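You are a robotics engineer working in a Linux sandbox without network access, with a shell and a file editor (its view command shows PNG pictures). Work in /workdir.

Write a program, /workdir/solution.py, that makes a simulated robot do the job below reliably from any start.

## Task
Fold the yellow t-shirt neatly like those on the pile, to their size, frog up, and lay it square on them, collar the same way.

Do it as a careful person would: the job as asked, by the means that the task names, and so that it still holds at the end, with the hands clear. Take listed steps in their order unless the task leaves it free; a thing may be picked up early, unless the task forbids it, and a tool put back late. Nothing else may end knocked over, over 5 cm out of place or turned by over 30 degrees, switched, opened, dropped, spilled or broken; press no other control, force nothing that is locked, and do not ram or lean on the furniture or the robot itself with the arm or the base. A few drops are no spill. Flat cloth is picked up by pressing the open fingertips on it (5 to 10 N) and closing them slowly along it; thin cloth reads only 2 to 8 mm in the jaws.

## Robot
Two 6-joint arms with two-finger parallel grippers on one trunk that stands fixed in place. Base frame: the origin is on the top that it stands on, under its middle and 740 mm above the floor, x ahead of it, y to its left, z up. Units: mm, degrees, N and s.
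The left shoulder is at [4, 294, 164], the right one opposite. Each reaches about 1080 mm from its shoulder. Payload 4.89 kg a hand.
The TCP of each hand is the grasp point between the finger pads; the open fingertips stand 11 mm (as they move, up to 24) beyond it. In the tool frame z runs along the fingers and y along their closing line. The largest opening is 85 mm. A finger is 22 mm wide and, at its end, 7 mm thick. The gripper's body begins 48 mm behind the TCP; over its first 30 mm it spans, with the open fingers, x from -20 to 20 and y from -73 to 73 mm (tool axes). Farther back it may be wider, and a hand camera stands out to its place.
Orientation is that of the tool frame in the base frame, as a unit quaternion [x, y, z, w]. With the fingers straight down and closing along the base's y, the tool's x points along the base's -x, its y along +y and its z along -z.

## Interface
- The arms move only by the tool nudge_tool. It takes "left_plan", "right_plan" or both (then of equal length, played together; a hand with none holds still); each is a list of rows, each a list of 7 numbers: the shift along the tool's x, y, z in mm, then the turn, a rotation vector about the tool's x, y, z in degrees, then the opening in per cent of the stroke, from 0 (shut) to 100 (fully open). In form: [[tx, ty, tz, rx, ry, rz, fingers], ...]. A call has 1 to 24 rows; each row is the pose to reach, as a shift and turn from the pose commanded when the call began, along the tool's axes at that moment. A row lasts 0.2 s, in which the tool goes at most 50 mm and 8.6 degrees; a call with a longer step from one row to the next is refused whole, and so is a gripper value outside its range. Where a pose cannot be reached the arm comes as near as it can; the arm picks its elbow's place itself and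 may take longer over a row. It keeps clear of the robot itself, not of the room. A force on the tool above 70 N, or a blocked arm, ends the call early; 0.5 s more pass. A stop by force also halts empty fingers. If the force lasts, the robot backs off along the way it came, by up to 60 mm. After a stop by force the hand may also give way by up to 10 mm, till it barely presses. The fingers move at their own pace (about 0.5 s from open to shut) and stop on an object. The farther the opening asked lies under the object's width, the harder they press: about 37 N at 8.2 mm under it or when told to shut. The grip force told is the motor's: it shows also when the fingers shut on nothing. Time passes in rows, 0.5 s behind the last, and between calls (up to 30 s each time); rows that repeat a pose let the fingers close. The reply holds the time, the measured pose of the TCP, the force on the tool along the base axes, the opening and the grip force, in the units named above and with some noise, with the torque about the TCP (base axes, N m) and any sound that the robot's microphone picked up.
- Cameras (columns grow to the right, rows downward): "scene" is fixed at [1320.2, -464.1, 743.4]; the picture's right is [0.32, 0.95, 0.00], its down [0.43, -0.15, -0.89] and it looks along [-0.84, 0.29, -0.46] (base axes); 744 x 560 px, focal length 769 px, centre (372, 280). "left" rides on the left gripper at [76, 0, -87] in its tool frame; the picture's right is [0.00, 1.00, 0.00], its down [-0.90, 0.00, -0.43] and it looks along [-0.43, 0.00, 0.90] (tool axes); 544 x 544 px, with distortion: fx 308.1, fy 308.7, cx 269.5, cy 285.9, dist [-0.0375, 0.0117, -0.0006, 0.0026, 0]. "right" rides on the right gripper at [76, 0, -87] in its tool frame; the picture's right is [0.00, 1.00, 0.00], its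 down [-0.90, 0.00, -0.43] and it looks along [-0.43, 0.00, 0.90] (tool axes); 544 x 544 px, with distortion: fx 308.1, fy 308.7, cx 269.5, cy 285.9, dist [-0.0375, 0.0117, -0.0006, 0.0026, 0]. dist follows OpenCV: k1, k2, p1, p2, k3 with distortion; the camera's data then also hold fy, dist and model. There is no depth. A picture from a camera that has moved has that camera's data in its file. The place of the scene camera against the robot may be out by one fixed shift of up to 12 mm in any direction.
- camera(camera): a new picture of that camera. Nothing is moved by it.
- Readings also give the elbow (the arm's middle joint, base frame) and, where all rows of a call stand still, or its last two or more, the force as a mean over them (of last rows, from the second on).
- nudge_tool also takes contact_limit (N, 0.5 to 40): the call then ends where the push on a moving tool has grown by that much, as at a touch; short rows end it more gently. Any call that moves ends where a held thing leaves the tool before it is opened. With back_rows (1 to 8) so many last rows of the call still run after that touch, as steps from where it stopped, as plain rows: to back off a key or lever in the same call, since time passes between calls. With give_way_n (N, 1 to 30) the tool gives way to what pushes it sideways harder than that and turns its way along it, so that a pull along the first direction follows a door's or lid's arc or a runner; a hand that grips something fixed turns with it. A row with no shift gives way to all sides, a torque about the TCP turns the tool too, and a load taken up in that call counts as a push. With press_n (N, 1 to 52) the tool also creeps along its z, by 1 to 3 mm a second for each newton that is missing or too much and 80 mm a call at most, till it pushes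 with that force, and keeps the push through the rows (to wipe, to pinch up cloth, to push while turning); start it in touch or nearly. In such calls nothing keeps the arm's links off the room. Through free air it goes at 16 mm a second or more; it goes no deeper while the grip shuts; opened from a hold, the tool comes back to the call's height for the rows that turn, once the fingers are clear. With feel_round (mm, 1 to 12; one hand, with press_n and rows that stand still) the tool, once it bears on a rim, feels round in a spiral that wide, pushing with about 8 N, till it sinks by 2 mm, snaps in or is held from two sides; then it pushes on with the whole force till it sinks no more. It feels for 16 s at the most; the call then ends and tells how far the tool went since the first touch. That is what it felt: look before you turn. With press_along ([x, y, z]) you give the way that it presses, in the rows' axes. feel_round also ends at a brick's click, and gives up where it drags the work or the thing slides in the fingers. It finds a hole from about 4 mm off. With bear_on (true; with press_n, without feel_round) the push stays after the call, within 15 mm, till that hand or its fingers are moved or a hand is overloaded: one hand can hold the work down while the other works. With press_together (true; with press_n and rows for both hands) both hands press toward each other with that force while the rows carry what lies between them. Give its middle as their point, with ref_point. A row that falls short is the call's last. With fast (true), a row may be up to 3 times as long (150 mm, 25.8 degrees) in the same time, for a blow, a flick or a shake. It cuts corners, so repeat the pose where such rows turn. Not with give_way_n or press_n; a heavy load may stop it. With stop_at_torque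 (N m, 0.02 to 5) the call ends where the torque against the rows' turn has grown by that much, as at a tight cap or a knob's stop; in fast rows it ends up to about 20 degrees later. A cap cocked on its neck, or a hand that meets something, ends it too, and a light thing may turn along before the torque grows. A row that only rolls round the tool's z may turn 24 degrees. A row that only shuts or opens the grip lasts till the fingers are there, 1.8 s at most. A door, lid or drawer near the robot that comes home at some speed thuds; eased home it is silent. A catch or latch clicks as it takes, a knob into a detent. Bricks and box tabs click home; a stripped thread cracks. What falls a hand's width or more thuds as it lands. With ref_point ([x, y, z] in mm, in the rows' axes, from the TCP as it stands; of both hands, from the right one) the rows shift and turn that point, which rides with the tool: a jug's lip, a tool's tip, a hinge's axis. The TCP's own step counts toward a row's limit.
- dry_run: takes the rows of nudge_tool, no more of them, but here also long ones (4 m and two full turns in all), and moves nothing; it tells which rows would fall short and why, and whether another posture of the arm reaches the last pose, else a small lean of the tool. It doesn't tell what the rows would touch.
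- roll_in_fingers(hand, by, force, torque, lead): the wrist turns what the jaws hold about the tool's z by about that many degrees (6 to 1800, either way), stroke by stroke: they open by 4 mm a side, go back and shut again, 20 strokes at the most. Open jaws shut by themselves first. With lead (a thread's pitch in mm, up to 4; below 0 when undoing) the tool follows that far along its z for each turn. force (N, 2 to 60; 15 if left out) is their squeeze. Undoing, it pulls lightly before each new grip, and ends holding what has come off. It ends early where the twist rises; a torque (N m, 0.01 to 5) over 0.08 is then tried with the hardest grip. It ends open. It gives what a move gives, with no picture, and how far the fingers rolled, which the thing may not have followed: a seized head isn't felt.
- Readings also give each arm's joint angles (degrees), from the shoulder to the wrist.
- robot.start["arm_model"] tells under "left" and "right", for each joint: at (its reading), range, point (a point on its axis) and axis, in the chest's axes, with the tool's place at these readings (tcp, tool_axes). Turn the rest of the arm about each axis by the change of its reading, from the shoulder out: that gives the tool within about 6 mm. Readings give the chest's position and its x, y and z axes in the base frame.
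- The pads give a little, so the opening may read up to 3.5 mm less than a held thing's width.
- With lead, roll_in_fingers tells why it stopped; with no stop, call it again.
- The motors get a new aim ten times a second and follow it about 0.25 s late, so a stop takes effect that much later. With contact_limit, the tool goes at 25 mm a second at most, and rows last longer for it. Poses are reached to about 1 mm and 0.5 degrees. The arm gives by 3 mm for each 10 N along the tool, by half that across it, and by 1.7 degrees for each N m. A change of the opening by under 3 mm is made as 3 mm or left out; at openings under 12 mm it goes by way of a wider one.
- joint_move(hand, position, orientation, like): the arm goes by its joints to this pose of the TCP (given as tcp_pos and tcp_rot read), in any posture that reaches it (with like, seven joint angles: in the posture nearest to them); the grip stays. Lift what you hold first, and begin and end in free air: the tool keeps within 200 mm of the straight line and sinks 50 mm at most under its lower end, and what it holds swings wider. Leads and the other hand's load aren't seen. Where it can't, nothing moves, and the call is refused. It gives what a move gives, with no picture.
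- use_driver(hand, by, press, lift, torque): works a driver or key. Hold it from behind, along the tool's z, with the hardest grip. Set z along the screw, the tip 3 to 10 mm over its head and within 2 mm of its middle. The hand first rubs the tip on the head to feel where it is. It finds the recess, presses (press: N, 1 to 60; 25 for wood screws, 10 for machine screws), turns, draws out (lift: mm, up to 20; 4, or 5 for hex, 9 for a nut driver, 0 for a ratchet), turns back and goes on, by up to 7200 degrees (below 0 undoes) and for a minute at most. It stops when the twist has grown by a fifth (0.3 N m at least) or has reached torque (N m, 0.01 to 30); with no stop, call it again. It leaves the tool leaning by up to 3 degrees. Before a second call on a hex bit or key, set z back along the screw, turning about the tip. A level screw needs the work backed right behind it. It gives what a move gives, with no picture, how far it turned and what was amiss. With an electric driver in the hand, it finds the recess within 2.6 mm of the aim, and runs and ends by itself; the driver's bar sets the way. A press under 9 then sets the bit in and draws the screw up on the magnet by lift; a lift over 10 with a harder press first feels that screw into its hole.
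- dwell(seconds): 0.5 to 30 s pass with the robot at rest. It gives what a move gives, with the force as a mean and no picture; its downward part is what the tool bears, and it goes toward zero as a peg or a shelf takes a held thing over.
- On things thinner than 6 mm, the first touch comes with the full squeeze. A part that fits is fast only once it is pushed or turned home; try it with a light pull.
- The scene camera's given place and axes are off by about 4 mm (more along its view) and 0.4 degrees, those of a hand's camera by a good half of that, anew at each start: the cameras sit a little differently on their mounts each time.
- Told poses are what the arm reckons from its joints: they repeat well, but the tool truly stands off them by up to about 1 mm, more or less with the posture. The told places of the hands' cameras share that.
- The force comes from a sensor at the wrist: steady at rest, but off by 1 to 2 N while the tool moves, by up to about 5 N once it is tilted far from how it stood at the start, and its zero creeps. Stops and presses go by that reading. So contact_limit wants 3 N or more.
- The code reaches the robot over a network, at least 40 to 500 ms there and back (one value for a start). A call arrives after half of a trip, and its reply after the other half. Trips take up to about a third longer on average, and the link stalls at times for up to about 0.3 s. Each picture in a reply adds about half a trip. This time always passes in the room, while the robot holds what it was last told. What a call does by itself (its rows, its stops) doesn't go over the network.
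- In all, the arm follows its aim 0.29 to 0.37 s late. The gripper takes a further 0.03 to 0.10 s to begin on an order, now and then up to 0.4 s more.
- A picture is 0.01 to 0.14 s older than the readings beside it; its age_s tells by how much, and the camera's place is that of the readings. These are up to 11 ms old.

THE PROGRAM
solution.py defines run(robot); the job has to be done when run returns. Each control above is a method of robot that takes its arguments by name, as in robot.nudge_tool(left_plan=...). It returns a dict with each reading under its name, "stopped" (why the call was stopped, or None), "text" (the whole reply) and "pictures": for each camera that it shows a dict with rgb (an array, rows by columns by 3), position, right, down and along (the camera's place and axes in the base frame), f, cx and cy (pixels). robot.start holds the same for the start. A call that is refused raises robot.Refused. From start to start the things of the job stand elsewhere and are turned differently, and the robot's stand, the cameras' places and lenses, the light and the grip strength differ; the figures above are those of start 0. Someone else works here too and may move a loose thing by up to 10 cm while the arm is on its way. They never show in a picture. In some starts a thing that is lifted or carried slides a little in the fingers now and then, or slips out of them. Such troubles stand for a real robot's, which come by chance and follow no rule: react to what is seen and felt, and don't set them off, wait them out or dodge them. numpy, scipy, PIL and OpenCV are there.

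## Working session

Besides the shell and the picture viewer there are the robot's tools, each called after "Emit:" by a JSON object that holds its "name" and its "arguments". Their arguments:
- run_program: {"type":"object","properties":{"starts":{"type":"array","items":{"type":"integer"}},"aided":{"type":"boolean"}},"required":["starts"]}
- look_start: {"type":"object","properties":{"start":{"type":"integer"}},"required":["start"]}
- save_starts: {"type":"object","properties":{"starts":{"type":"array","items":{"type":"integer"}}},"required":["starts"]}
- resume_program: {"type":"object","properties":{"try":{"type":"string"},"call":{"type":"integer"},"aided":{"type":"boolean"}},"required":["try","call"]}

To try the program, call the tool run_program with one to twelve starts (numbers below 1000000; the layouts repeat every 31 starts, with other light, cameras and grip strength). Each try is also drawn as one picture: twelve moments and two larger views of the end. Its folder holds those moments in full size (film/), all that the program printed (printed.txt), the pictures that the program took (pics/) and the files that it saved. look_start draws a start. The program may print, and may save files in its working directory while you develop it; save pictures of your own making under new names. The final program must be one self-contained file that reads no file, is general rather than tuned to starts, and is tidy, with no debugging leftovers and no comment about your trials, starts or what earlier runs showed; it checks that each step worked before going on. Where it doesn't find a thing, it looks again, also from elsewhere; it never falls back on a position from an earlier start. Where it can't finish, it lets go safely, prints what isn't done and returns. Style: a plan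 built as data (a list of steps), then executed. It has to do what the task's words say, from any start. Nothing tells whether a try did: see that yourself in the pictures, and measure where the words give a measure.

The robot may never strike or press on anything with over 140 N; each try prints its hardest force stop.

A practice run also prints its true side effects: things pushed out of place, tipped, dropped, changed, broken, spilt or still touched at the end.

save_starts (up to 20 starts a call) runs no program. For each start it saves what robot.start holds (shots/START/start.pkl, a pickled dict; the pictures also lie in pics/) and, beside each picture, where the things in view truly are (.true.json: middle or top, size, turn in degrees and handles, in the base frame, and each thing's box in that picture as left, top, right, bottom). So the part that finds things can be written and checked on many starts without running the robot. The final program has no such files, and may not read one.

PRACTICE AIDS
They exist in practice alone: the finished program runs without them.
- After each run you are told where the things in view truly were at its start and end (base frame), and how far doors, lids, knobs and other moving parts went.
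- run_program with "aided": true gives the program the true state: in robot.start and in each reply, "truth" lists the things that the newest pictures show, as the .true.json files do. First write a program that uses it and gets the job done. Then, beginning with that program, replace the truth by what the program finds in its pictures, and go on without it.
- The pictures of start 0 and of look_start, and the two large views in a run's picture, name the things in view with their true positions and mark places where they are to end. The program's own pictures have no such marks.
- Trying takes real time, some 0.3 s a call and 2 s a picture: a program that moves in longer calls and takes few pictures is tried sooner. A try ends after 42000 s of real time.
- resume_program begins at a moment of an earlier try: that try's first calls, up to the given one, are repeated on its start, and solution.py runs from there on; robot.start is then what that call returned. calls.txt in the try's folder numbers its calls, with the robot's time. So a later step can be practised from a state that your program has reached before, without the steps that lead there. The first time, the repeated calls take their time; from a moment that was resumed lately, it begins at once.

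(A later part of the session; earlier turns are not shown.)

```bash
cd /workdir && cat dev/job.py
```

```text
# ---------------------------------------------------------------- the job

def note(*text):
    pass


IDLE = {hand: Way(np.array([400.0, 420 * SIDE[hand], 260.0]), 0.0, STROKE, slack=30) for hand in HANDS}


def eye_over(xy, height, tilt=12.0):
    """The hand's pose that puts its camera over a place."""
    return Way(at(xy, height) - tool_axes(0.0, (tilt, 0.0))[0] @ [76, 0, -87 - TIP], 0.0, STROKE, (tilt, 0.0), slack=15)


class Job:
    variant = 0

    def __init__(self, robot):
        self.arms = Arms(robot)
        self.pile = self.view = self.shirt = self.body = self.top_view = None
        self.edge = 550.0
        self.side = 1.0
        self.last_move = None
        self.laid = False

    # ---- looking

    @property
    def near(self):
        """The hand on the free side of the table."""
        return HANDS[int(self.side > 0)]

    @property
    def far(self):
        """The hand on the pile's side."""
        return HANDS[int(self.side < 0)]

    def parking(self):
        x, y = self.pile.middle
        return {self.near: eye_over((440, -150 * self.side), 665),
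                self.far: eye_over((np.clip(x + 20, 290, 440), self.side * np.clip(abs(y), 270, 320)), 520)}

    def survey(self):
        for x, y in ((400, 240), (300, 260), (470, 180)):
            self.arms.travel({hand: [eye_over((x, y * SIDE[hand]), 560)] for hand in HANDS})
            pictures = [self.arms.picture(hand) for hand in HANDS]
            piles = [pile for pile in map(find_pile, pictures) if pile]
            if piles:
                self.pile = piles[0]
                self.side = np.sign(self.pile.middle[1])
                self.edge = min(TopView(picture, 4.0).far_edge() for picture in pictures)
                self.arms.elbow_room[self.near] += 70
                note("pile", self.pile, "edge", self.edge)
                return

    def knows_pile(self):
        return self.pile is not None

    def off_pile(self, view):
        """The largest piece of cloth beside the pile."""
        corners = self.pile.corners(10)
        shape = np.concatenate([view.shifted(corners, z) for z in (0, PILE_HEIGHT + 25 * self.laid)])
        beside = view.cloth & ~paint(cv2.convexHull(shape.astype(np.float32))[:, 0])
        return next(iter(pieces(ndimage.binary_opening(beside, iterations=2), 4000)), None)

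    def look(self):
        if self.pile is None:
            return
        poses = self.parking()
        self.arms.travel({hand: [pose] for hand, pose in poses.items()})
        picture = self.arms.picture(self.far)
        if self.laid:
            self.top_view = TopView(picture, PILE_HEIGHT + 16)
        else:
            self.pile = find_pile(picture) or self.pile
        self.view = TopView(self.arms.picture(self.near), 4.0)
        for last in (False, False, True):
            self.shirt = self.off_pile(self.view)
            if last or (self.laid if self.shirt is None else self.view.shows_all_of(self.shirt)):
                break
            x, y = (250, 0) if self.shirt is None else GRID[grow(self.shirt, 5) & ~self.view.seen].mean(0)
            eye = np.clip(x + 60, 280, 620), -self.side * np.clip(-self.side * y, 0, 300)
            self.arms.travel({self.near: [eye_over(eye, 480)], self.far: [poses[self.far]]})
            self.view.add(TopView(self.arms.picture(self.near), 4.0))
        if self.shirt is None and not self.laid:
            raise Setback("the shirt is not in sight")

    def shows(self, colour):
        return (colour & self.shirt).sum() * PX ** 2 > 150

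    def rim(self):
        """The shirt's outline, along and across its body."""
        return self.body.local(outline(self.shirt)).T

    # ---- room on the table

    def place_for(self, half, angle, spread, x_wanted):
        """The pose near this heading in which a shape (half of it, along and across) lies best on the free table."""
        shape = np.r_[half, np.multiply(half, [1, -1])]
        options = []
        middles = np.stack(np.meshgrid(np.arange(250, 500, 10), -self.side * np.arange(0, 320, 10)), -1).reshape(-1, 1, 2)
        for turn in np.arange(-spread, spread + 1, 5):
            points = middles + Box(np.zeros(2), angle + turn, 0, 0).point(*shape.T)
            x, y = points[..., 0], np.abs(points[..., 1])
            over = [33 - self.pile.distance(points), x - max(self.edge - 15, 550), (y - 420) / 2,
                    (200 - np.hypot(x - 60, y - 420)) / 2, (150 - np.hypot(x, y)) / 2]
            cost = sum(np.maximum(part, 0).max(1) ** 2 for part in over) + 0.5 * turn ** 2
            cost += 0.01 * middles[:, 0, 1] ** 2 + 0.03 * (middles[:, 0, 0] - x_wanted) ** 2
            options.append((cost.min(), middles[cost.argmin(), 0].astype(float), angle + turn))
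        _, middle, angle = min(options, key=lambda option: option[0])
        note("place", middle, angle)
        return middle, direction(angle)

    def folding_heading(self):
        """The collar's heading for folding: away from that of the pile, since the shirt is turned over onto it."""
        return 0.0 if abs(wrap(self.pile.angle)) > 90 else 180.0

    # ---- carrying

    def reach_for(self, choices, hands=HANDS):
        """Goes to the first of these sets of grips that the arms have room for; returns its hands and the routes from there."""
        tried = []
        for grips in choices:
            tried.append(assign(grips, IDLE, hands, self.arms.elbow_room))
            if tried[-1][0] > -3:
                break
        room, hands, paths = max(tried, key=lambda option: option[0], default=(-np.inf, (), {}))
        note("take %d room %.0f" % (len(tried), room), {h: (paths[h][1].tip[:2], round(paths[h][1].yaw)) for h in hands})
        if room < -15:
            raise Setback("the arms cannot reach a carry")
        self.arms.travel({hand: path[:2] for hand, path in paths.items()})
        return hands, {hand: path[2:] for hand, path in paths.items()}

    def take(self, choices, hands=HANDS):
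        """Reaches for a set of grips, presses the open fingers on the cloth and shuts them; returns the routes."""
        hands, routes = self.reach_for(choices, hands)
        poses = {hand: self.arms.pose[hand] for hand in hands}
        self.arms.send({hand: np.array([way.vector()] * 3 + [replace(way, opening=0.0).vector()])
                        for hand, way in poses.items()}, press_n=PRESS)
        if not all(self.arms.holds(hand) for hand in hands):
            raise Setback("a pinch came up empty")
        return routes

    def let_go(self):
        """Lowers what the hands may hold, opens them and raises them."""
        paths = {}
        for hand in HANDS:
            way = self.arms.here(hand)
            if way.opening < 10 and way.tip[2] > 90:
                way = replace(way, tip=at(way.tip, 90), slack=45)
            opened = replace(way, opening=max(way.opening, 50))
            paths[hand] = [way, opened, replace(opened, tip=at(way.tip, max(way.tip[2], 150)), slack=45)]
        self.arms.send(self.arms.plan(paths)[0])

    # ---- spreading

    def lay_by_one(self, grip):
        """Hangs the shirt from one pinch and lays it out long."""
        middle, travel = self.place_for([[-270, 60], [-150, 80], [0, 90], [200, 0]], -90 * self.side, 30, 400)
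        turn = np.clip(wrap(heading(travel) - grip.closing + 90, 180), -45, 45)
        route = laying(grip.spot, middle + 200 * travel, travel, 460, turn, -10)
        route = self.take([[replace(grip, route=route)]], [self.near])
        self.laid = False
        self.arms.move(route)

    def lay_by_two(self, choices, length, widest):
        """Hangs the shirt between two pinches, draws it taut and lays it down; a choice is (grips, end, travel, turn, lean)."""
        routes = self.take(together(grips, laying((grips[0].spot + grips[1].spot) / 2, end, travel, length, turn, 40, lean))
                           for grips, end, travel, turn, lean in choices)
        line = routes["left"][3].tip - routes["right"][3].tip
        span, outward = np.linalg.norm(line), unit(line)
        if widest > span + 12:
            taut = {hand: replace(route[3], tip=route[3].tip + SIDE[hand] * outward * (widest - span) / 2)
                    for hand, route in routes.items()}
            self.arms.move({hand: route[:4] + [taut[hand]] for hand, route in routes.items()}, upto=4)
            self.arms.move({hand: [replace(way, lean=self.arms.pose[hand].lean, slack=9, speed=5)]
                            for hand, way in taut.items()}, contact_limit=3.5)
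            gained = np.linalg.norm(self.arms.pose["left"].tip - self.arms.pose["right"].tip) - 4 - span
            note("span", span, "gained", gained)
            routes = {hand: [replace(way, tip=way.tip + SIDE[hand] * outward * gained / 2) for way in route[4:]]
                      for hand, route in routes.items()}
        self.arms.move(routes)

    def lay_by_ends(self, tips):
        middle, travel = self.place_for([[165, 220], [60, 200], [0, 145], [-80, 145], [-165, 145]], 0.0, 20, 430)
        grips = [Grip(*tip_grip(self.shirt, tip)) for tip in tips]
        turn = wrap(heading(across(travel)) - heading(tips[0] - tips[1]), 180)
        turns = [turn, wrap(turn + 180)][:1 + (abs(turn) > 50)]
        self.lay_by_two([(grips, middle + 165 * travel, travel, turn, 0.0) for turn in turns], 335, 430)

    def lay_by_hem(self, corners):
        """Lays the shirt face down by its hem: with the collar as for folding, or else a quarter turn nearer to that."""
        line = unit(corners[1] - corners[0])
        axis = across(line)
        short = ((outline(self.shirt) - corners[0]) @ axis).max() < 375
        face_up = self.shows(self.view.water) or short != self.shows(self.view.frog)
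        note("face up", face_up)
        holds = [([Grip(*tip_grip(self.shirt, corner)) for corner in corners], 40.0 * face_up)]
        if face_up:
            holds.insert(0, ([edge_grip(self.shirt, corner + sign * 20 * line - 30 * axis, axis, 6.0)[0]
                              for corner, sign in zip(corners, (1, -1))], RELEASE_LEAN))
        choices = []
        for collar, spread in ((self.folding_heading(), 25), (90 * self.side, 15), (-90 * self.side, 15)):
            middle, toward = self.place_for(SHIRT - [SHIRT_LENGTH / 2, 0], collar, spread, 400)
            turn = wrap(heading(toward) - heading(axis) + 180 * face_up)
            if abs(turn) < 135:
                choices += [(grips, middle - (200 - lean / 3) * toward, -toward, turn, lean) for grips, lean in holds]
        self.lay_by_two(choices, 425, 255)

    def next_move(self):
        """The move that brings the shirt, as it lies now, nearest to lying flat, and what to take it by."""
        if self.laid and (self.shirt is None or self.shirt.sum() * PX ** 2 < 15000):
            return "one", self.lay_by_one, Grip(self.pile.middle - [0, 40 * self.side], 45.0 * self.side, top=PILE_HEIGHT + 25)
        rim, ends = outline(self.shirt), farthest_pair(self.shirt)
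        if self.laid:
            return "one", self.lay_by_one, Grip(*tip_grip(self.shirt, rim[self.pile.distance(rim).argmax()]), top=10)
        body, off = find_body(self.shirt)
        hem = find_hem(self.view, self.shirt)
        note("body", body, "off %.0f" % off, "hem", hem, "ends", ends, "area", self.shirt.sum() * PX ** 2)
        if body and body.length > 370 and off < 15:
            hem = [rim[(rim @ direction(body.angle + turn)).argmax()] for turn in (135, -135)]
        if hem and self.hem_lays < 3:
            return "hem", self.lay_by_hem, hem
        if self.last_move == "ends":
            deepest = rim[np.abs((rim - ends[0]) @ across(unit(ends[1] - ends[0]))).argmax()]
            return "deepest", self.lay_by_ends, (deepest, rim[np.linalg.norm(rim - deepest, axis=1).argmax()])
        if self.last_move in ("one", "hem") and np.linalg.norm(ends[0] - ends[1]) > 320:
            return "ends", self.lay_by_ends, ends
        tip = rim[np.linalg.norm(rim - GRID[self.shirt].mean(0), axis=1).argmax()]
        return "one", self.lay_by_one, Grip(*tip_grip(self.shirt, tip), top=10)

    hem_lays = 0

    def spread(self):
        name, move, hold = self.next_move()
        note("MOVE", name)
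        self.hem_lays = self.hem_lays + 1 if name == "hem" else 0
        self.last_move = None
        move(hold)
        self.last_move = name

    def lies_flat(self):
        if self.laid or self.last_move != "hem" or self.shows(self.view.frog):
            return False
        self.body, off = find_body(self.shirt)
        if self.body is None or abs(wrap(self.body.angle - self.folding_heading())) > 45:
            return False
        aside = self.rim()[1]
        note("flat?", self.body, "off %.1f" % off, "sleeves", aside.min(), aside.max())
        return self.body.length > 415 and self.body.width > 288 and off < 12

    # ---- folding

    def edge_fold(self, outside, inward, crease, loss, rest, **pinch):
        """The grip that takes an edge, met on the way in from outside, and turns it over a crease."""
        grip, held = edge_grip(self.shirt, outside, inward, **pinch)
        end = held + inward * (2 * (crease - held) @ inward - loss)
        return replace(grip, route=folding(grip, end, rest))

    def overhang(self, sign):
        """How far the shirt stands out beyond the line of this side's fold, from the hem to the shoulder."""
        along, aside = self.rim()
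        stations = np.arange(along.min() + 20, along.max() - 35, 20)
        return np.array([np.max(sign * aside[np.abs(along - a) < 11], initial=0) for a in stations]) - FOLDED_WIDTH / 2

    def in_place(self):
        """Whether the middle of the body still lies where it was spread."""
        along, aside = self.rim()
        ends = along[np.abs(aside) < 70]
        return len(ends) > 0 and max(abs(ends.min() + self.body.length / 2), abs(ends.max() - self.body.length / 2)) < 18

    def fold_side(self, sign):
        body, half = self.body, FOLDED_WIDTH / 2
        inward = -sign * across(direction(body.angle))
        along, aside = self.rim()
        aside = sign * aside
        station, inset = ((14, 18), (30, 16), (48, 14))[self.variant % 3]
        grips = []
        if aside[along < -130].max() > half + 25:
            hem = along[(aside > half) & (aside < half + 50)].min()
            grips.append(self.edge_fold(body.point(hem + station, sign * 200), inward, body.point(0.0, sign * (half - inset)), 0.0, 6.0))
        cuff = np.where(along > 20, aside + 0.4 * along, 0).argmax()
        if aside[along > 20].max() > half + 25:
            sleeve = min(along[cuff], body.length / 2 - (105 if aside[cuff] > 205 else 122))
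            grips.append(self.edge_fold(body.point(sleeve, sign * 280), inward, body.point(0.0, sign * (half - 4)), 0.0,
                                        6.0 + 6 * (sign < 0), least=6.0))
        if not grips:
            raise Setback("the side does not lie straight")
        self.arms.move(self.take([grips] + [[grip] for grip in grips[::-1]]))

    def side_folded(self, sign):
        overhang = self.overhang(sign)
        note("profile", sign, overhang.round())
        return self.in_place() and overhang.max() < 32 and overhang.min() > -28

    def sides(self, first, last):
        """Where the shirt's two sides run, across the body, between two places along it."""
        along, aside = self.rim()
        within = (along > first) & (along < last)
        return np.median(aside[within & (aside > 30)]), np.median(aside[within & (aside < -30)])

    def fold_half(self):
        body, along = self.body, self.rim()[0]
        sides = self.sides(along.min() + 15, along.min() + 55)
        crease = body.point(along.max() - FOLDED_LENGTH - 4)
        note("hem sides", sides)
        self.arms.move(self.take([[
            self.edge_fold(body.point(along.min() - 20, side - sign * 19), direction(body.angle), crease, 20.0, 16.0, least=6.0, top=8.0)
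            for side, sign in zip(sides, (1, -1))]]))

    def packet_ends(self):
        """Where the fold and the collar of the halved shirt lie along the body."""
        along, aside = self.rim()
        return np.median(along[along < along.min() + 18]), along.max()

    def halved(self):
        fold, neck = self.packet_ends()
        overhang = np.r_[self.overhang(1), self.overhang(-1)]
        note("halved", fold, neck, overhang.round())
        return 215 < neck - fold < 262 and overhang.max() < 35 and overhang.min() > -30

    # ---- onto the pile

    def lay_on_pile(self):
        body, inward = self.body, -direction(self.body.angle)
        fold, neck = self.packet_ends()
        middle = np.mean(self.sides(fold + 25, neck - 45))
        opening = np.clip(2 * (neck - fold) - body.length + 3, 46, 70)
        grips, held = zip(*(edge_grip(self.shirt, body.point(neck + 20, middle + sign * 66), inward, 5.0, 10.0, opening, 6.0)
                            for sign in (1, -1)))
        length = body.local(np.mean(held, 0))[0] - fold
        note("packet", fold, neck, middle, length, opening)
        route = turning_over((grips[0].spot + grips[1].spot) / 2, inward, length,
                             self.pile.point(13 - (neck - fold) / 2), direction(self.pile.angle))
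        routes = self.take([together(grips, route)])
        self.laid = True
        self.arms.move(routes)

    def on_pile(self, margin=30.0):
        """Whether the shirt lies frog up on the pile, collar the same way, with all of it within a margin of the edges."""
        if not self.laid or self.shirt is not None:
            return False
        prints = [box for box, _ in find_prints(self.top_view) if self.pile.distance(box.middle) < 0]
        if len(prints) != 1:
            return False
        cloth = min(pieces(self.top_view.cloth, 20000), key=lambda piece: np.linalg.norm(GRID[piece].mean(0) - self.pile.middle))
        shift, turn = self.pile.local(prints[0].middle), wrap(prints[0].angle - self.pile.angle)
        beyond = self.pile.distance(outline(cloth)).max()
        note("on pile", shift, turn, beyond)
        return np.abs(shift).max() < margin and abs(turn) < margin / 2 and beyond < margin

    def smooth(self):
        """Strokes both shoulders outward with the shut fingers."""
        pile, z = self.pile, PILE_HEIGHT + 12
        strokes = [Grip(pile.point(58.0, aside), pile.angle, [Way(at(pile.point(98.0, aside), z), 0.0, 0.0, speed=12),
                                                              Way(at(pile.point(98.0, aside), z + 70), 0.0, 0.0, speed=25)], z, 0.0)
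                   for aside in (64.0, -64.0)]
        together_room = assign(strokes, IDLE, HANDS, self.arms.elbow_room)[0]
        for group in [strokes] if together_room > 7 else [[stroke] for stroke in strokes]:
            self.arms.move(self.reach_for([group])[1])
```

```bash
cd /workdir && cat dev/plan.py dev/devwrap.py dev/main.py
```

```text
# ---------------------------------------------------------------- the plan

@dataclass
class Step:
    """Something to do, how to see that it is done, how often to try, and whether the shirt still lies fit for another try."""
    name: str
    act: Callable
    done: Callable
    tries: int = 1
    fit_to_retry: Callable = lambda job: True


PLAN = [
    Step("find the pile", Job.survey, Job.knows_pile, 2),
    Step("spread the shirt face down", Job.spread, Job.lies_flat, 14),
    Step("fold in the first side", partial(Job.fold_side, sign=1), partial(Job.side_folded, sign=1), 3, Job.in_place),
    Step("fold in the second side", partial(Job.fold_side, sign=-1), partial(Job.side_folded, sign=-1), 3, Job.in_place),
    Step("fold the hem up to the shoulders", Job.fold_half, Job.halved, 3, Job.in_place),
    Step("turn the shirt over onto the pile", Job.lay_on_pile, Job.on_pile, 3, lambda job: not job.laid and job.halved()),
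    Step("smooth the shoulders", Job.smooth, partial(Job.on_pile, margin=25.0)),
]
START_OVER_AT, ROUNDS = 1, 1


def carry_out(job, step):
    """Tries a step until a fresh look shows it done."""
    for _ in range(step.tries):
        note("STEP", step.name)
        try:
            step.act(job)
        except Setback as setback:
            note("setback", setback)
            job.let_go()
        job.look()
        if step.done(job):
            return True
        if not step.fit_to_retry(job):
            break
    return False


def execute(job):
    """Goes through the plan, and spreads the shirt anew if a fold turns out badly; returns the steps that are not done."""
    index, rounds = 0, 1
    try:
        while index < len(PLAN):
            if carry_out(job, PLAN[index]):
                index += 1
            elif index > START_OVER_AT and rounds < ROUNDS:
                index, rounds = START_OVER_AT, rounds + 1
            else:
                break
    except Setback as setback:
        print("Stopped: %s." % setback)
        job.let_go()
    return PLAN[index:]


def run(robot):
    left = execute(Job(robot))
    print("Not done: %s." % "; ".join(step.name for step in left) if left else "The shirt lies folded on the pile.")


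import time, json
np.set_printoptions(precision=1, suppress=True, linewidth=200)
def note(*a):
    with open('log.txt','a') as f: print(*a,file=f)
class Logged:
    def __init__(s,robot): s.r=robot; s.start=robot.start; s.Refused=robot.Refused; s.n=0; s.t=robot.start.get('t',0)
    def nudge_tool(s,**kw):
        t0=time.time(); s.n+=1; o=s.r.nudge_tool(**kw)
        hs=[h for h in HANDS if h+'_plan' in kw]
        note(f"#{s.n} t={o['t']:.1f} (+{o['t']-s.t:.1f}) real={time.time()-t0:.0f} rows={len(kw[hs[0]+'_plan'])}",{k:v for k,v in kw.items() if not k.endswith('plan')} or '',o['stopped'] or '')
        s.t=o['t']
        for h in hs:
            ax=Rotation.from_quat(o[h+'_tcp_rot']).as_matrix(); y,l=yaw_and_lean(ax)
            note(f"      {h} tip {np.array(o[h+'_tcp_pos'])+TIP*ax[:,2]} yaw {y:.0f} lean {l} F {o[h+'_force']} w {o[h+'_gripper_width']} gf {o[h+'_finger_force']}")
        return o
    def dwell(s,**kw):
        s.n+=1; note(f'#{s.n} dwell'); return s.r.dwell(**kw)
    def camera(s,**kw):
        s.n+=1; o=s.r.camera(**kw)
        tr=[x for x in o.get('truth',[]) or [] if x['name']=='yellow t-shirt']
        note(f"#{s.n} pic {kw['camera']}",json.dumps({k:v for k,v in tr[0].items() if k in('own_corners','lies_open','neck','top_z','centre','corners')}) if tr else '')
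        return o
def which(robot):
    k=np.r_[robot.start['left_tcp_pos'],robot.start['right_tcp_pos']]
    return min(KEYS,key=lambda n:np.abs(k-KEYS[n]).sum())
_run=run
def run(robot):
    note('wall',time.time())
    Job.variant=int(np.abs(robot.start['left_tcp_pos']).sum()*10)%3
    note('variant',Job.variant)
    _run(Logged(robot))
    note('wall',time.time())
```

```bash
cd /workdir && ls runs && ls runs/013_start53 && cat runs/013_start53/log.txt | cut -c1-260 | tail -80; cat runs/013_start53/calls.txt | tail -30; cat runs/013_start53/printed.txt
```

```text
002_start1
004_start0
005_start0
005_start3
005_start6
006_start0
006_start1
006_start10
006_start11
006_start18
006_start21
006_start22
006_start24
006_start3
006_start4
006_start6
006_start8
007_start0
007_start1
007_start10
007_start15
007_start18
007_start21
007_start22
007_start26
007_start27
007_start3
007_start5
007_start6
008_start0
008_start1
008_start10
008_start15
008_start18
008_start21
008_start22
008_start26
008_start27
008_start3
008_start5
008_start6
009_start3
010_start27
011_start27
012_start27
013_start31
013_start32
013_start33
013_start34
013_start38
013_start40
013_start44
013_start48
013_start51
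013_start53
013_start57
013_start61
calls.txt
film
film.png
log.txt
pics
printed.txt
solution.py
#42 pic right {"centre": [402.0, 76.0, 6.0], "corners": [[618.0, -57.0, 19.0], [619.0, 223.0, 12.0], [260.0, 220.0, 13.0], [250.0, -92.0, 4.0]], "top_z": 28.0, "own_corners": [[621.0, 219.0, 3.0], [618.0, -57.0, 19.0], [303.0, -48.0, 1.0], [337.0, 184.0, 1.0]]
#43 pic left {"centre": [402.0, 76.0, 6.0], "corners": [[618.0, -57.0, 19.0], [619.0, 223.0, 12.0], [260.0, 220.0, 13.0], [250.0, -92.0, 4.0]], "top_z": 28.0, "own_corners": [[621.0, 219.0, 3.0], [618.0, -57.0, 19.0], [303.0, -48.0, 1.0], [337.0, 184.0, 1.0]],
flat? Box(middle=array([404.4,  77.9]), angle=np.float64(-180.07740049768918), length=np.float64(425.22379031992386), width=np.float64(301.1954642692805)) off 5.4 sleeves -176.09027471277554 183.96613431376866
STEP fold in the first side
take 1 room 22 {'left': (array([568. , -47.8]), 0), 'right': (array([313.6, -77.5]), 0)}
#44 t=125.6 (+5.2) real=65 rows=14  
      left tip [571.3 -47.2   8. ] yaw 0 lean [-0.2 -5.2] F [-0.3, 0.3, -0.7] w 32.0 gf 0.0
      right tip [313.9 -77.6   7.5] yaw -0 lean [ 0.1 -5. ] F [0.5, -0.6, 1.1] w 32.0 gf 0.0
#45 t=127.7 (+2.1) real=128 rows=4 {'press_n': 7.0} 
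      left tip [572.2 -47.5   2.2] yaw 0 lean [-0.5 -4.6] F [0.3, -2.2, 10.2] w 3.2 gf 3.0
      right tip [313.4 -77.5   4.3] yaw -0 lean [-0.1 -5. ] F [-0.1, 0.4, 6.1] w 4.3 gf 9.9
#46 t=131.0 (+3.3) real=168 rows=12  
      left tip [566.7  60.8  88.2] yaw -0 lean [-0.3 26.9] F [0.2, 0.3, 0.3] w 26.3 gf 0.0
      right tip [313.3  69.4  89.8] yaw -0 lean [ 0.  26.9] F [-0.1, -0.8, 0.8] w 25.9 gf 0.0
#47 t=134.1 (+3.1) real=11 rows=11  
      left tip [488.8 149.4 542.7] yaw 0 lean [11.4  0.2] F [-0.3, -0.2, -0.3] w 85.3 gf 0.0
      right tip [ 393.7 -307.7  397.7] yaw 0 lean [11.9 -0.1] F [-0.5, -0.2, 0.5] w 85.3 gf 0.0
#48 pic right {"centre": [402.0, 92.0, 8.0], "corners": [[622.0, 0.0, 12.0], [616.0, 221.0, 13.0], [256.0, 214.0, 2.0], [218.0, -11.0, 16.0]], "top_z": 50.0, "own_corners": [[619.0, 218.0, 4.0], [616.0, 31.0, 13.0], [298.0, -12.0, 27.0], [337.0, 184.0, 1.0]], 
#49 pic left {"centre": [402.0, 92.0, 8.0], "corners": [[622.0, 0.0, 12.0], [616.0, 221.0, 13.0], [256.0, 214.0, 2.0], [218.0, -11.0, 16.0]], "top_z": 50.0, "own_corners": [[619.0, 218.0, 4.0], [616.0, 31.0, 13.0], [298.0, -12.0, 27.0], [337.0, 184.0, 1.0]], "
profile 1 [ 1.  3.  3.  5.  3.  3.  3.  1.  1.  1.  1.  1. -1. -1.  5.  9.  3.  7.  7.]
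STEP fold in the second side
take 1 room 15 {'left': (array([568. , 201.2]), 0), 'right': (array([314. , 215.5]), 0)}
#50 t=138.9 (+4.8) real=31 rows=16  
      left tip [571.5 201.4   6.7] yaw -0 lean [-0.3  5. ] F [0.4, -0.1, 0.3] w 32.0 gf 0.0
      right tip [314.6 216.2   7.8] yaw -0 lean [-0.2  5. ] F [-0.6, -1.0, 1.2] w 32.0 gf 0.0
#51 t=141.0 (+2.1) real=109 rows=4 {'press_n': 7.0} 
      left tip [571.9 201.    2. ] yaw -0 lean [-0.3  4.8] F [-1.4, 2.4, 11.6] w 4.0 gf 7.2
      right tip [315.1 215.2   3.6] yaw -0 lean [-0.3  4.9] F [0.3, -1.9, 5.7] w 5.0 gf 8.3
#52 t=144.6 (+3.6) real=171 rows=14  
      left tip [566.9  97.1  88.7] yaw 0 lean [ -0.2 -27.2] F [-1.0, 0.0, -1.3] w 25.9 gf 0.1
      right tip [313.6 103.6  95.6] yaw -0 lean [ -0.1 -26.9] F [0.0, -0.1, -0.1] w 25.9 gf 0.0
#53 t=147.8 (+3.2) real=11 rows=12  
      left tip [487.7 150.  542.7] yaw -0 lean [11.4  0.2] F [0.0, -0.3, -0.3] w 85.3 gf 0.1
      right tip [ 394.3 -307.7  397.4] yaw -0 lean [11.9 -0.1] F [-0.7, 0.7, 0.5] w 85.3 gf 0.0
#54 pic right {"centre": [403.0, 80.0, 10.0], "corners": [[624.0, 5.0, 12.0], [623.0, 159.0, 4.0], [217.0, 153.0, 9.0], [219.0, -6.0, 18.0]], "top_z": 49.0, "own_corners": [[618.0, 111.0, 20.0], [618.0, 39.0, 11.0], [300.0, -7.0, 27.0], [334.0, 170.0, 24.0]], 
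#55 pic left {"centre": [403.0, 80.0, 10.0], "corners": [[624.0, 5.0, 12.0], [623.0, 159.0, 4.0], [217.0, 153.0, 9.0], [219.0, -6.0, 18.0]], "top_z": 49.0, "own_corners": [[618.0, 111.0, 20.0], [618.0, 39.0, 11.0], [300.0, -7.0, 27.0], [334.0, 170.0, 24.0]], "
profile -1 [-3. -3. -1. -1.  1.  3.  3.  5.  5.  5.  7.  7.  7. 15. 15.  9.  9. 11.  9.]
STEP fold the hem up to the shoulders
hem sides (np.float64(83.63255495964998), np.float64(-88.36728809782818))
take 1 room 13 {'right': (array([593.3,  13. ]), 90), 'left': (array([594.5, 147. ]), -90)}
#56 t=152.5 (+4.7) real=30 rows=15  
      left tip [599.3 147.1  10.8] yaw -90 lean [4.7 5. ] F [-0.1, 0.3, -0.1] w 31.7 gf 0.0
      right tip [593.2  12.8  11.3] yaw 90 lean [ 5.1 -9.8] F [0.1, -0.6, 1.3] w 31.7 gf 0.0
#57 t=154.6 (+2.1) real=120 rows=4 {'press_n': 7.0} 
      left tip [599.4 146.2   3.6] yaw -90 lean [4.5 5.1] F [-1.9, 0.1, 11.3] w 6.5 gf 9.9
      right tip [592.8  14.    6.7] yaw 90 lean [ 5.  -9.9] F [0.1, 0.0, 2.5] w 4.7 gf 7.6
#58 t=159.0 (+4.4) real=217 rows=18  
      left tip [237.  148.5  98.5] yaw -90 lean [-27.5  -9.1] F [-0.1, 0.2, -1.5] w 26.3 gf 0.0
      right tip [239.5  13.4 103.6] yaw 90 lean [-27. -27.] F [1.1, -0.4, 0.4] w 26.3 gf 0.0
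#59 t=163.5 (+4.5) real=30 rows=18  
      left tip [489.6 149.4 543.8] yaw 0 lean [11.3 -0.1] F [-0.5, 0.2, -0.9] w 85.3 gf 0.0
      right tip [ 395.  -308.7  397.3] yaw -0 lean [11.7  0.1] F [0.1, 0.3, 0.6] w 85.3 gf 0.1
#60 pic right {"centre": [333.0, 82.0, 17.0], "corners": [[429.0, -3.0, 19.0], [428.0, 170.0, 20.0], [221.0, 156.0, 4.0], [222.0, -1.0, 10.0]], "top_z": 53.0, "own_corners": [[246.0, 115.0, 12.0], [243.0, 19.0, 33.0], [303.0, -4.0, 25.0], [339.0, 170.0, 22.0]]
#61 pic left {"centre": [333.0, 82.0, 17.0], "corners": [[429.0, -3.0, 19.0], [428.0, 170.0, 20.0], [221.0, 156.0, 4.0], [222.0, -1.0, 10.0]], "top_z": 53.0, "own_corners": [[246.0, 115.0, 12.0], [243.0, 19.0, 33.0], [303.0, -4.0, 25.0], [339.0, 170.0, 22.0]],
halved -23.55243433666776 204.32172456341237 [-9. -7. -9. -9. -7. -3. -1.  1.  1.  9.  9.  7. 15. 15.  7.  9. 11. 11.]
STEP turn the shirt over onto the pile
packet -23.55243433666776 204.32172456341237 -8.02288334964721 158.37415890008015 46.0
take 1 room 6 {'right': (array([239.5,  20.1]), 90), 'left': (array([246.7, 152.1]), -90)}
#62 t=169.1 (+5.6) real=33 rows=16  
      left tip [249.5 152.2  10.3] yaw -90 lean [-10.3   0.1] F [0.1, 0.4, 0.6] w 46.1 gf 0.2
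      right tip [239.3  19.8  15.4] yaw 90 lean [-10.1 -19.9] F [0.6, -0.9, 1.1] w 45.7 gf 0.2
#63 t=171.2 (+2.1) real=141 rows=4 {'press_n': 7.0} 
      left tip [253.6 151.4   6.7] yaw -90 lean [-11.4   0.4] F [1.8, 0.5, 19.3] w 6.8 gf 17.6
      right tip [240.6  21.    9.1] yaw 90 lean [-10.4 -20.1] F [0.2, -0.9, 2.7] w 1.4 gf 30.3
#64 t=175.5 (+4.3) real=233 rows=17  
      left tip [327.4   3.8 243.5] yaw -104 lean [-0.2  9.2] F [-0.3, 0.6, -1.0] w 4.0 gf 34.9
      right tip [ 294.1 -121.3  247.1] yaw 76 lean [  8.9 -17.8] F [-0.5, 1.0, 0.6] w 1.4 gf 30.0
#65 t=178.6 (+3.1) real=159 rows=16  
      left tip [ 273.7 -199.6  215.2] yaw -122 lean [5.8 9.1] F [-0.5, 0.1, -0.5] w 4.0 gf 34.9
      right tip [ 196.9 -305.9  221.9] yaw 58 lean [ 18.1 -18. ] F [-0.5, 0.5, 2.6] w 1.4 gf 29.8
setback the left hand fell short
#66 t=179.6 (+1.0) real=50 rows=10  
      left tip [ 273.6 -199.3  200.9] yaw -122 lean [5.6 9.1] F [0.3, 0.6, 0.1] w 4.0 gf 34.7
      right tip [ 196.7 -305.8  219.4] yaw 58 lean [ 19.1 -18.1] F [0.0, 0.3, 1.9] w 1.4 gf 29.4
#67 t=184.0 (+4.4) real=102 rows=17  
      left tip [490.1 150.8 543.4] yaw 0 lean [12.1 -0.1] F [-0.4, -0.3, -0.6] w 85.3 gf 0.1
      right tip [ 394.9 -307.5  396.9] yaw 0 lean [12.1  0. ] F [-0.8, 0.0, 0.6] w 85.0 gf 0.0
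#68 pic right {"centre": [251.0, -225.0, 51.0], "corners": [[360.0, -208.0, 38.0], [235.0, -123.0, 24.0], [189.0, -301.0, 37.0], [268.0, -348.0, 56.0]], "top_z": 123.0, "own_corners": [[292.0, -153.0, 94.0], [363.0, -218.0, 42.0], [220.0, -338.0, 44.0], [249.0
#69 pic left {"centre": [251.0, -225.0, 51.0], "corners": [[360.0, -208.0, 38.0], [235.0, -123.0, 24.0], [189.0, -301.0, 37.0], [268.0, -348.0, 56.0]], "top_z": 123.0, "own_corners": [[292.0, -153.0, 94.0], [363.0, -218.0, 42.0], [220.0, -338.0, 44.0], [249.0,
wall 1798456645.8202827
40 117.3 s nudge_tool
41 120.4 s nudge_tool
42 120.5 s camera
43 120.7 s camera
44 125.6 s nudge_tool
45 127.7 s nudge_tool
46 131.0 s nudge_tool
47 134.1 s nudge_tool
48 134.2 s camera
49 134.4 s camera
50 138.9 s nudge_tool
51 141.0 s nudge_tool
52 144.6 s nudge_tool
53 147.8 s nudge_tool
54 147.9 s camera
55 148.1 s camera
56 152.5 s nudge_tool
57 154.6 s nudge_tool
58 159.0 s nudge_tool
59 163.5 s nudge_tool
60 163.6 s camera
61 163.8 s camera
62 169.1 s nudge_tool
63 171.2 s nudge_tool
64 175.5 s nudge_tool
65 178.6 s nudge_tool
66 179.6 s nudge_tool
67 184.0 s nudge_tool
68 184.1 s camera
69 184.2 s camera
Not done: turn the shirt over onto the pile; smooth the shoulders.
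```

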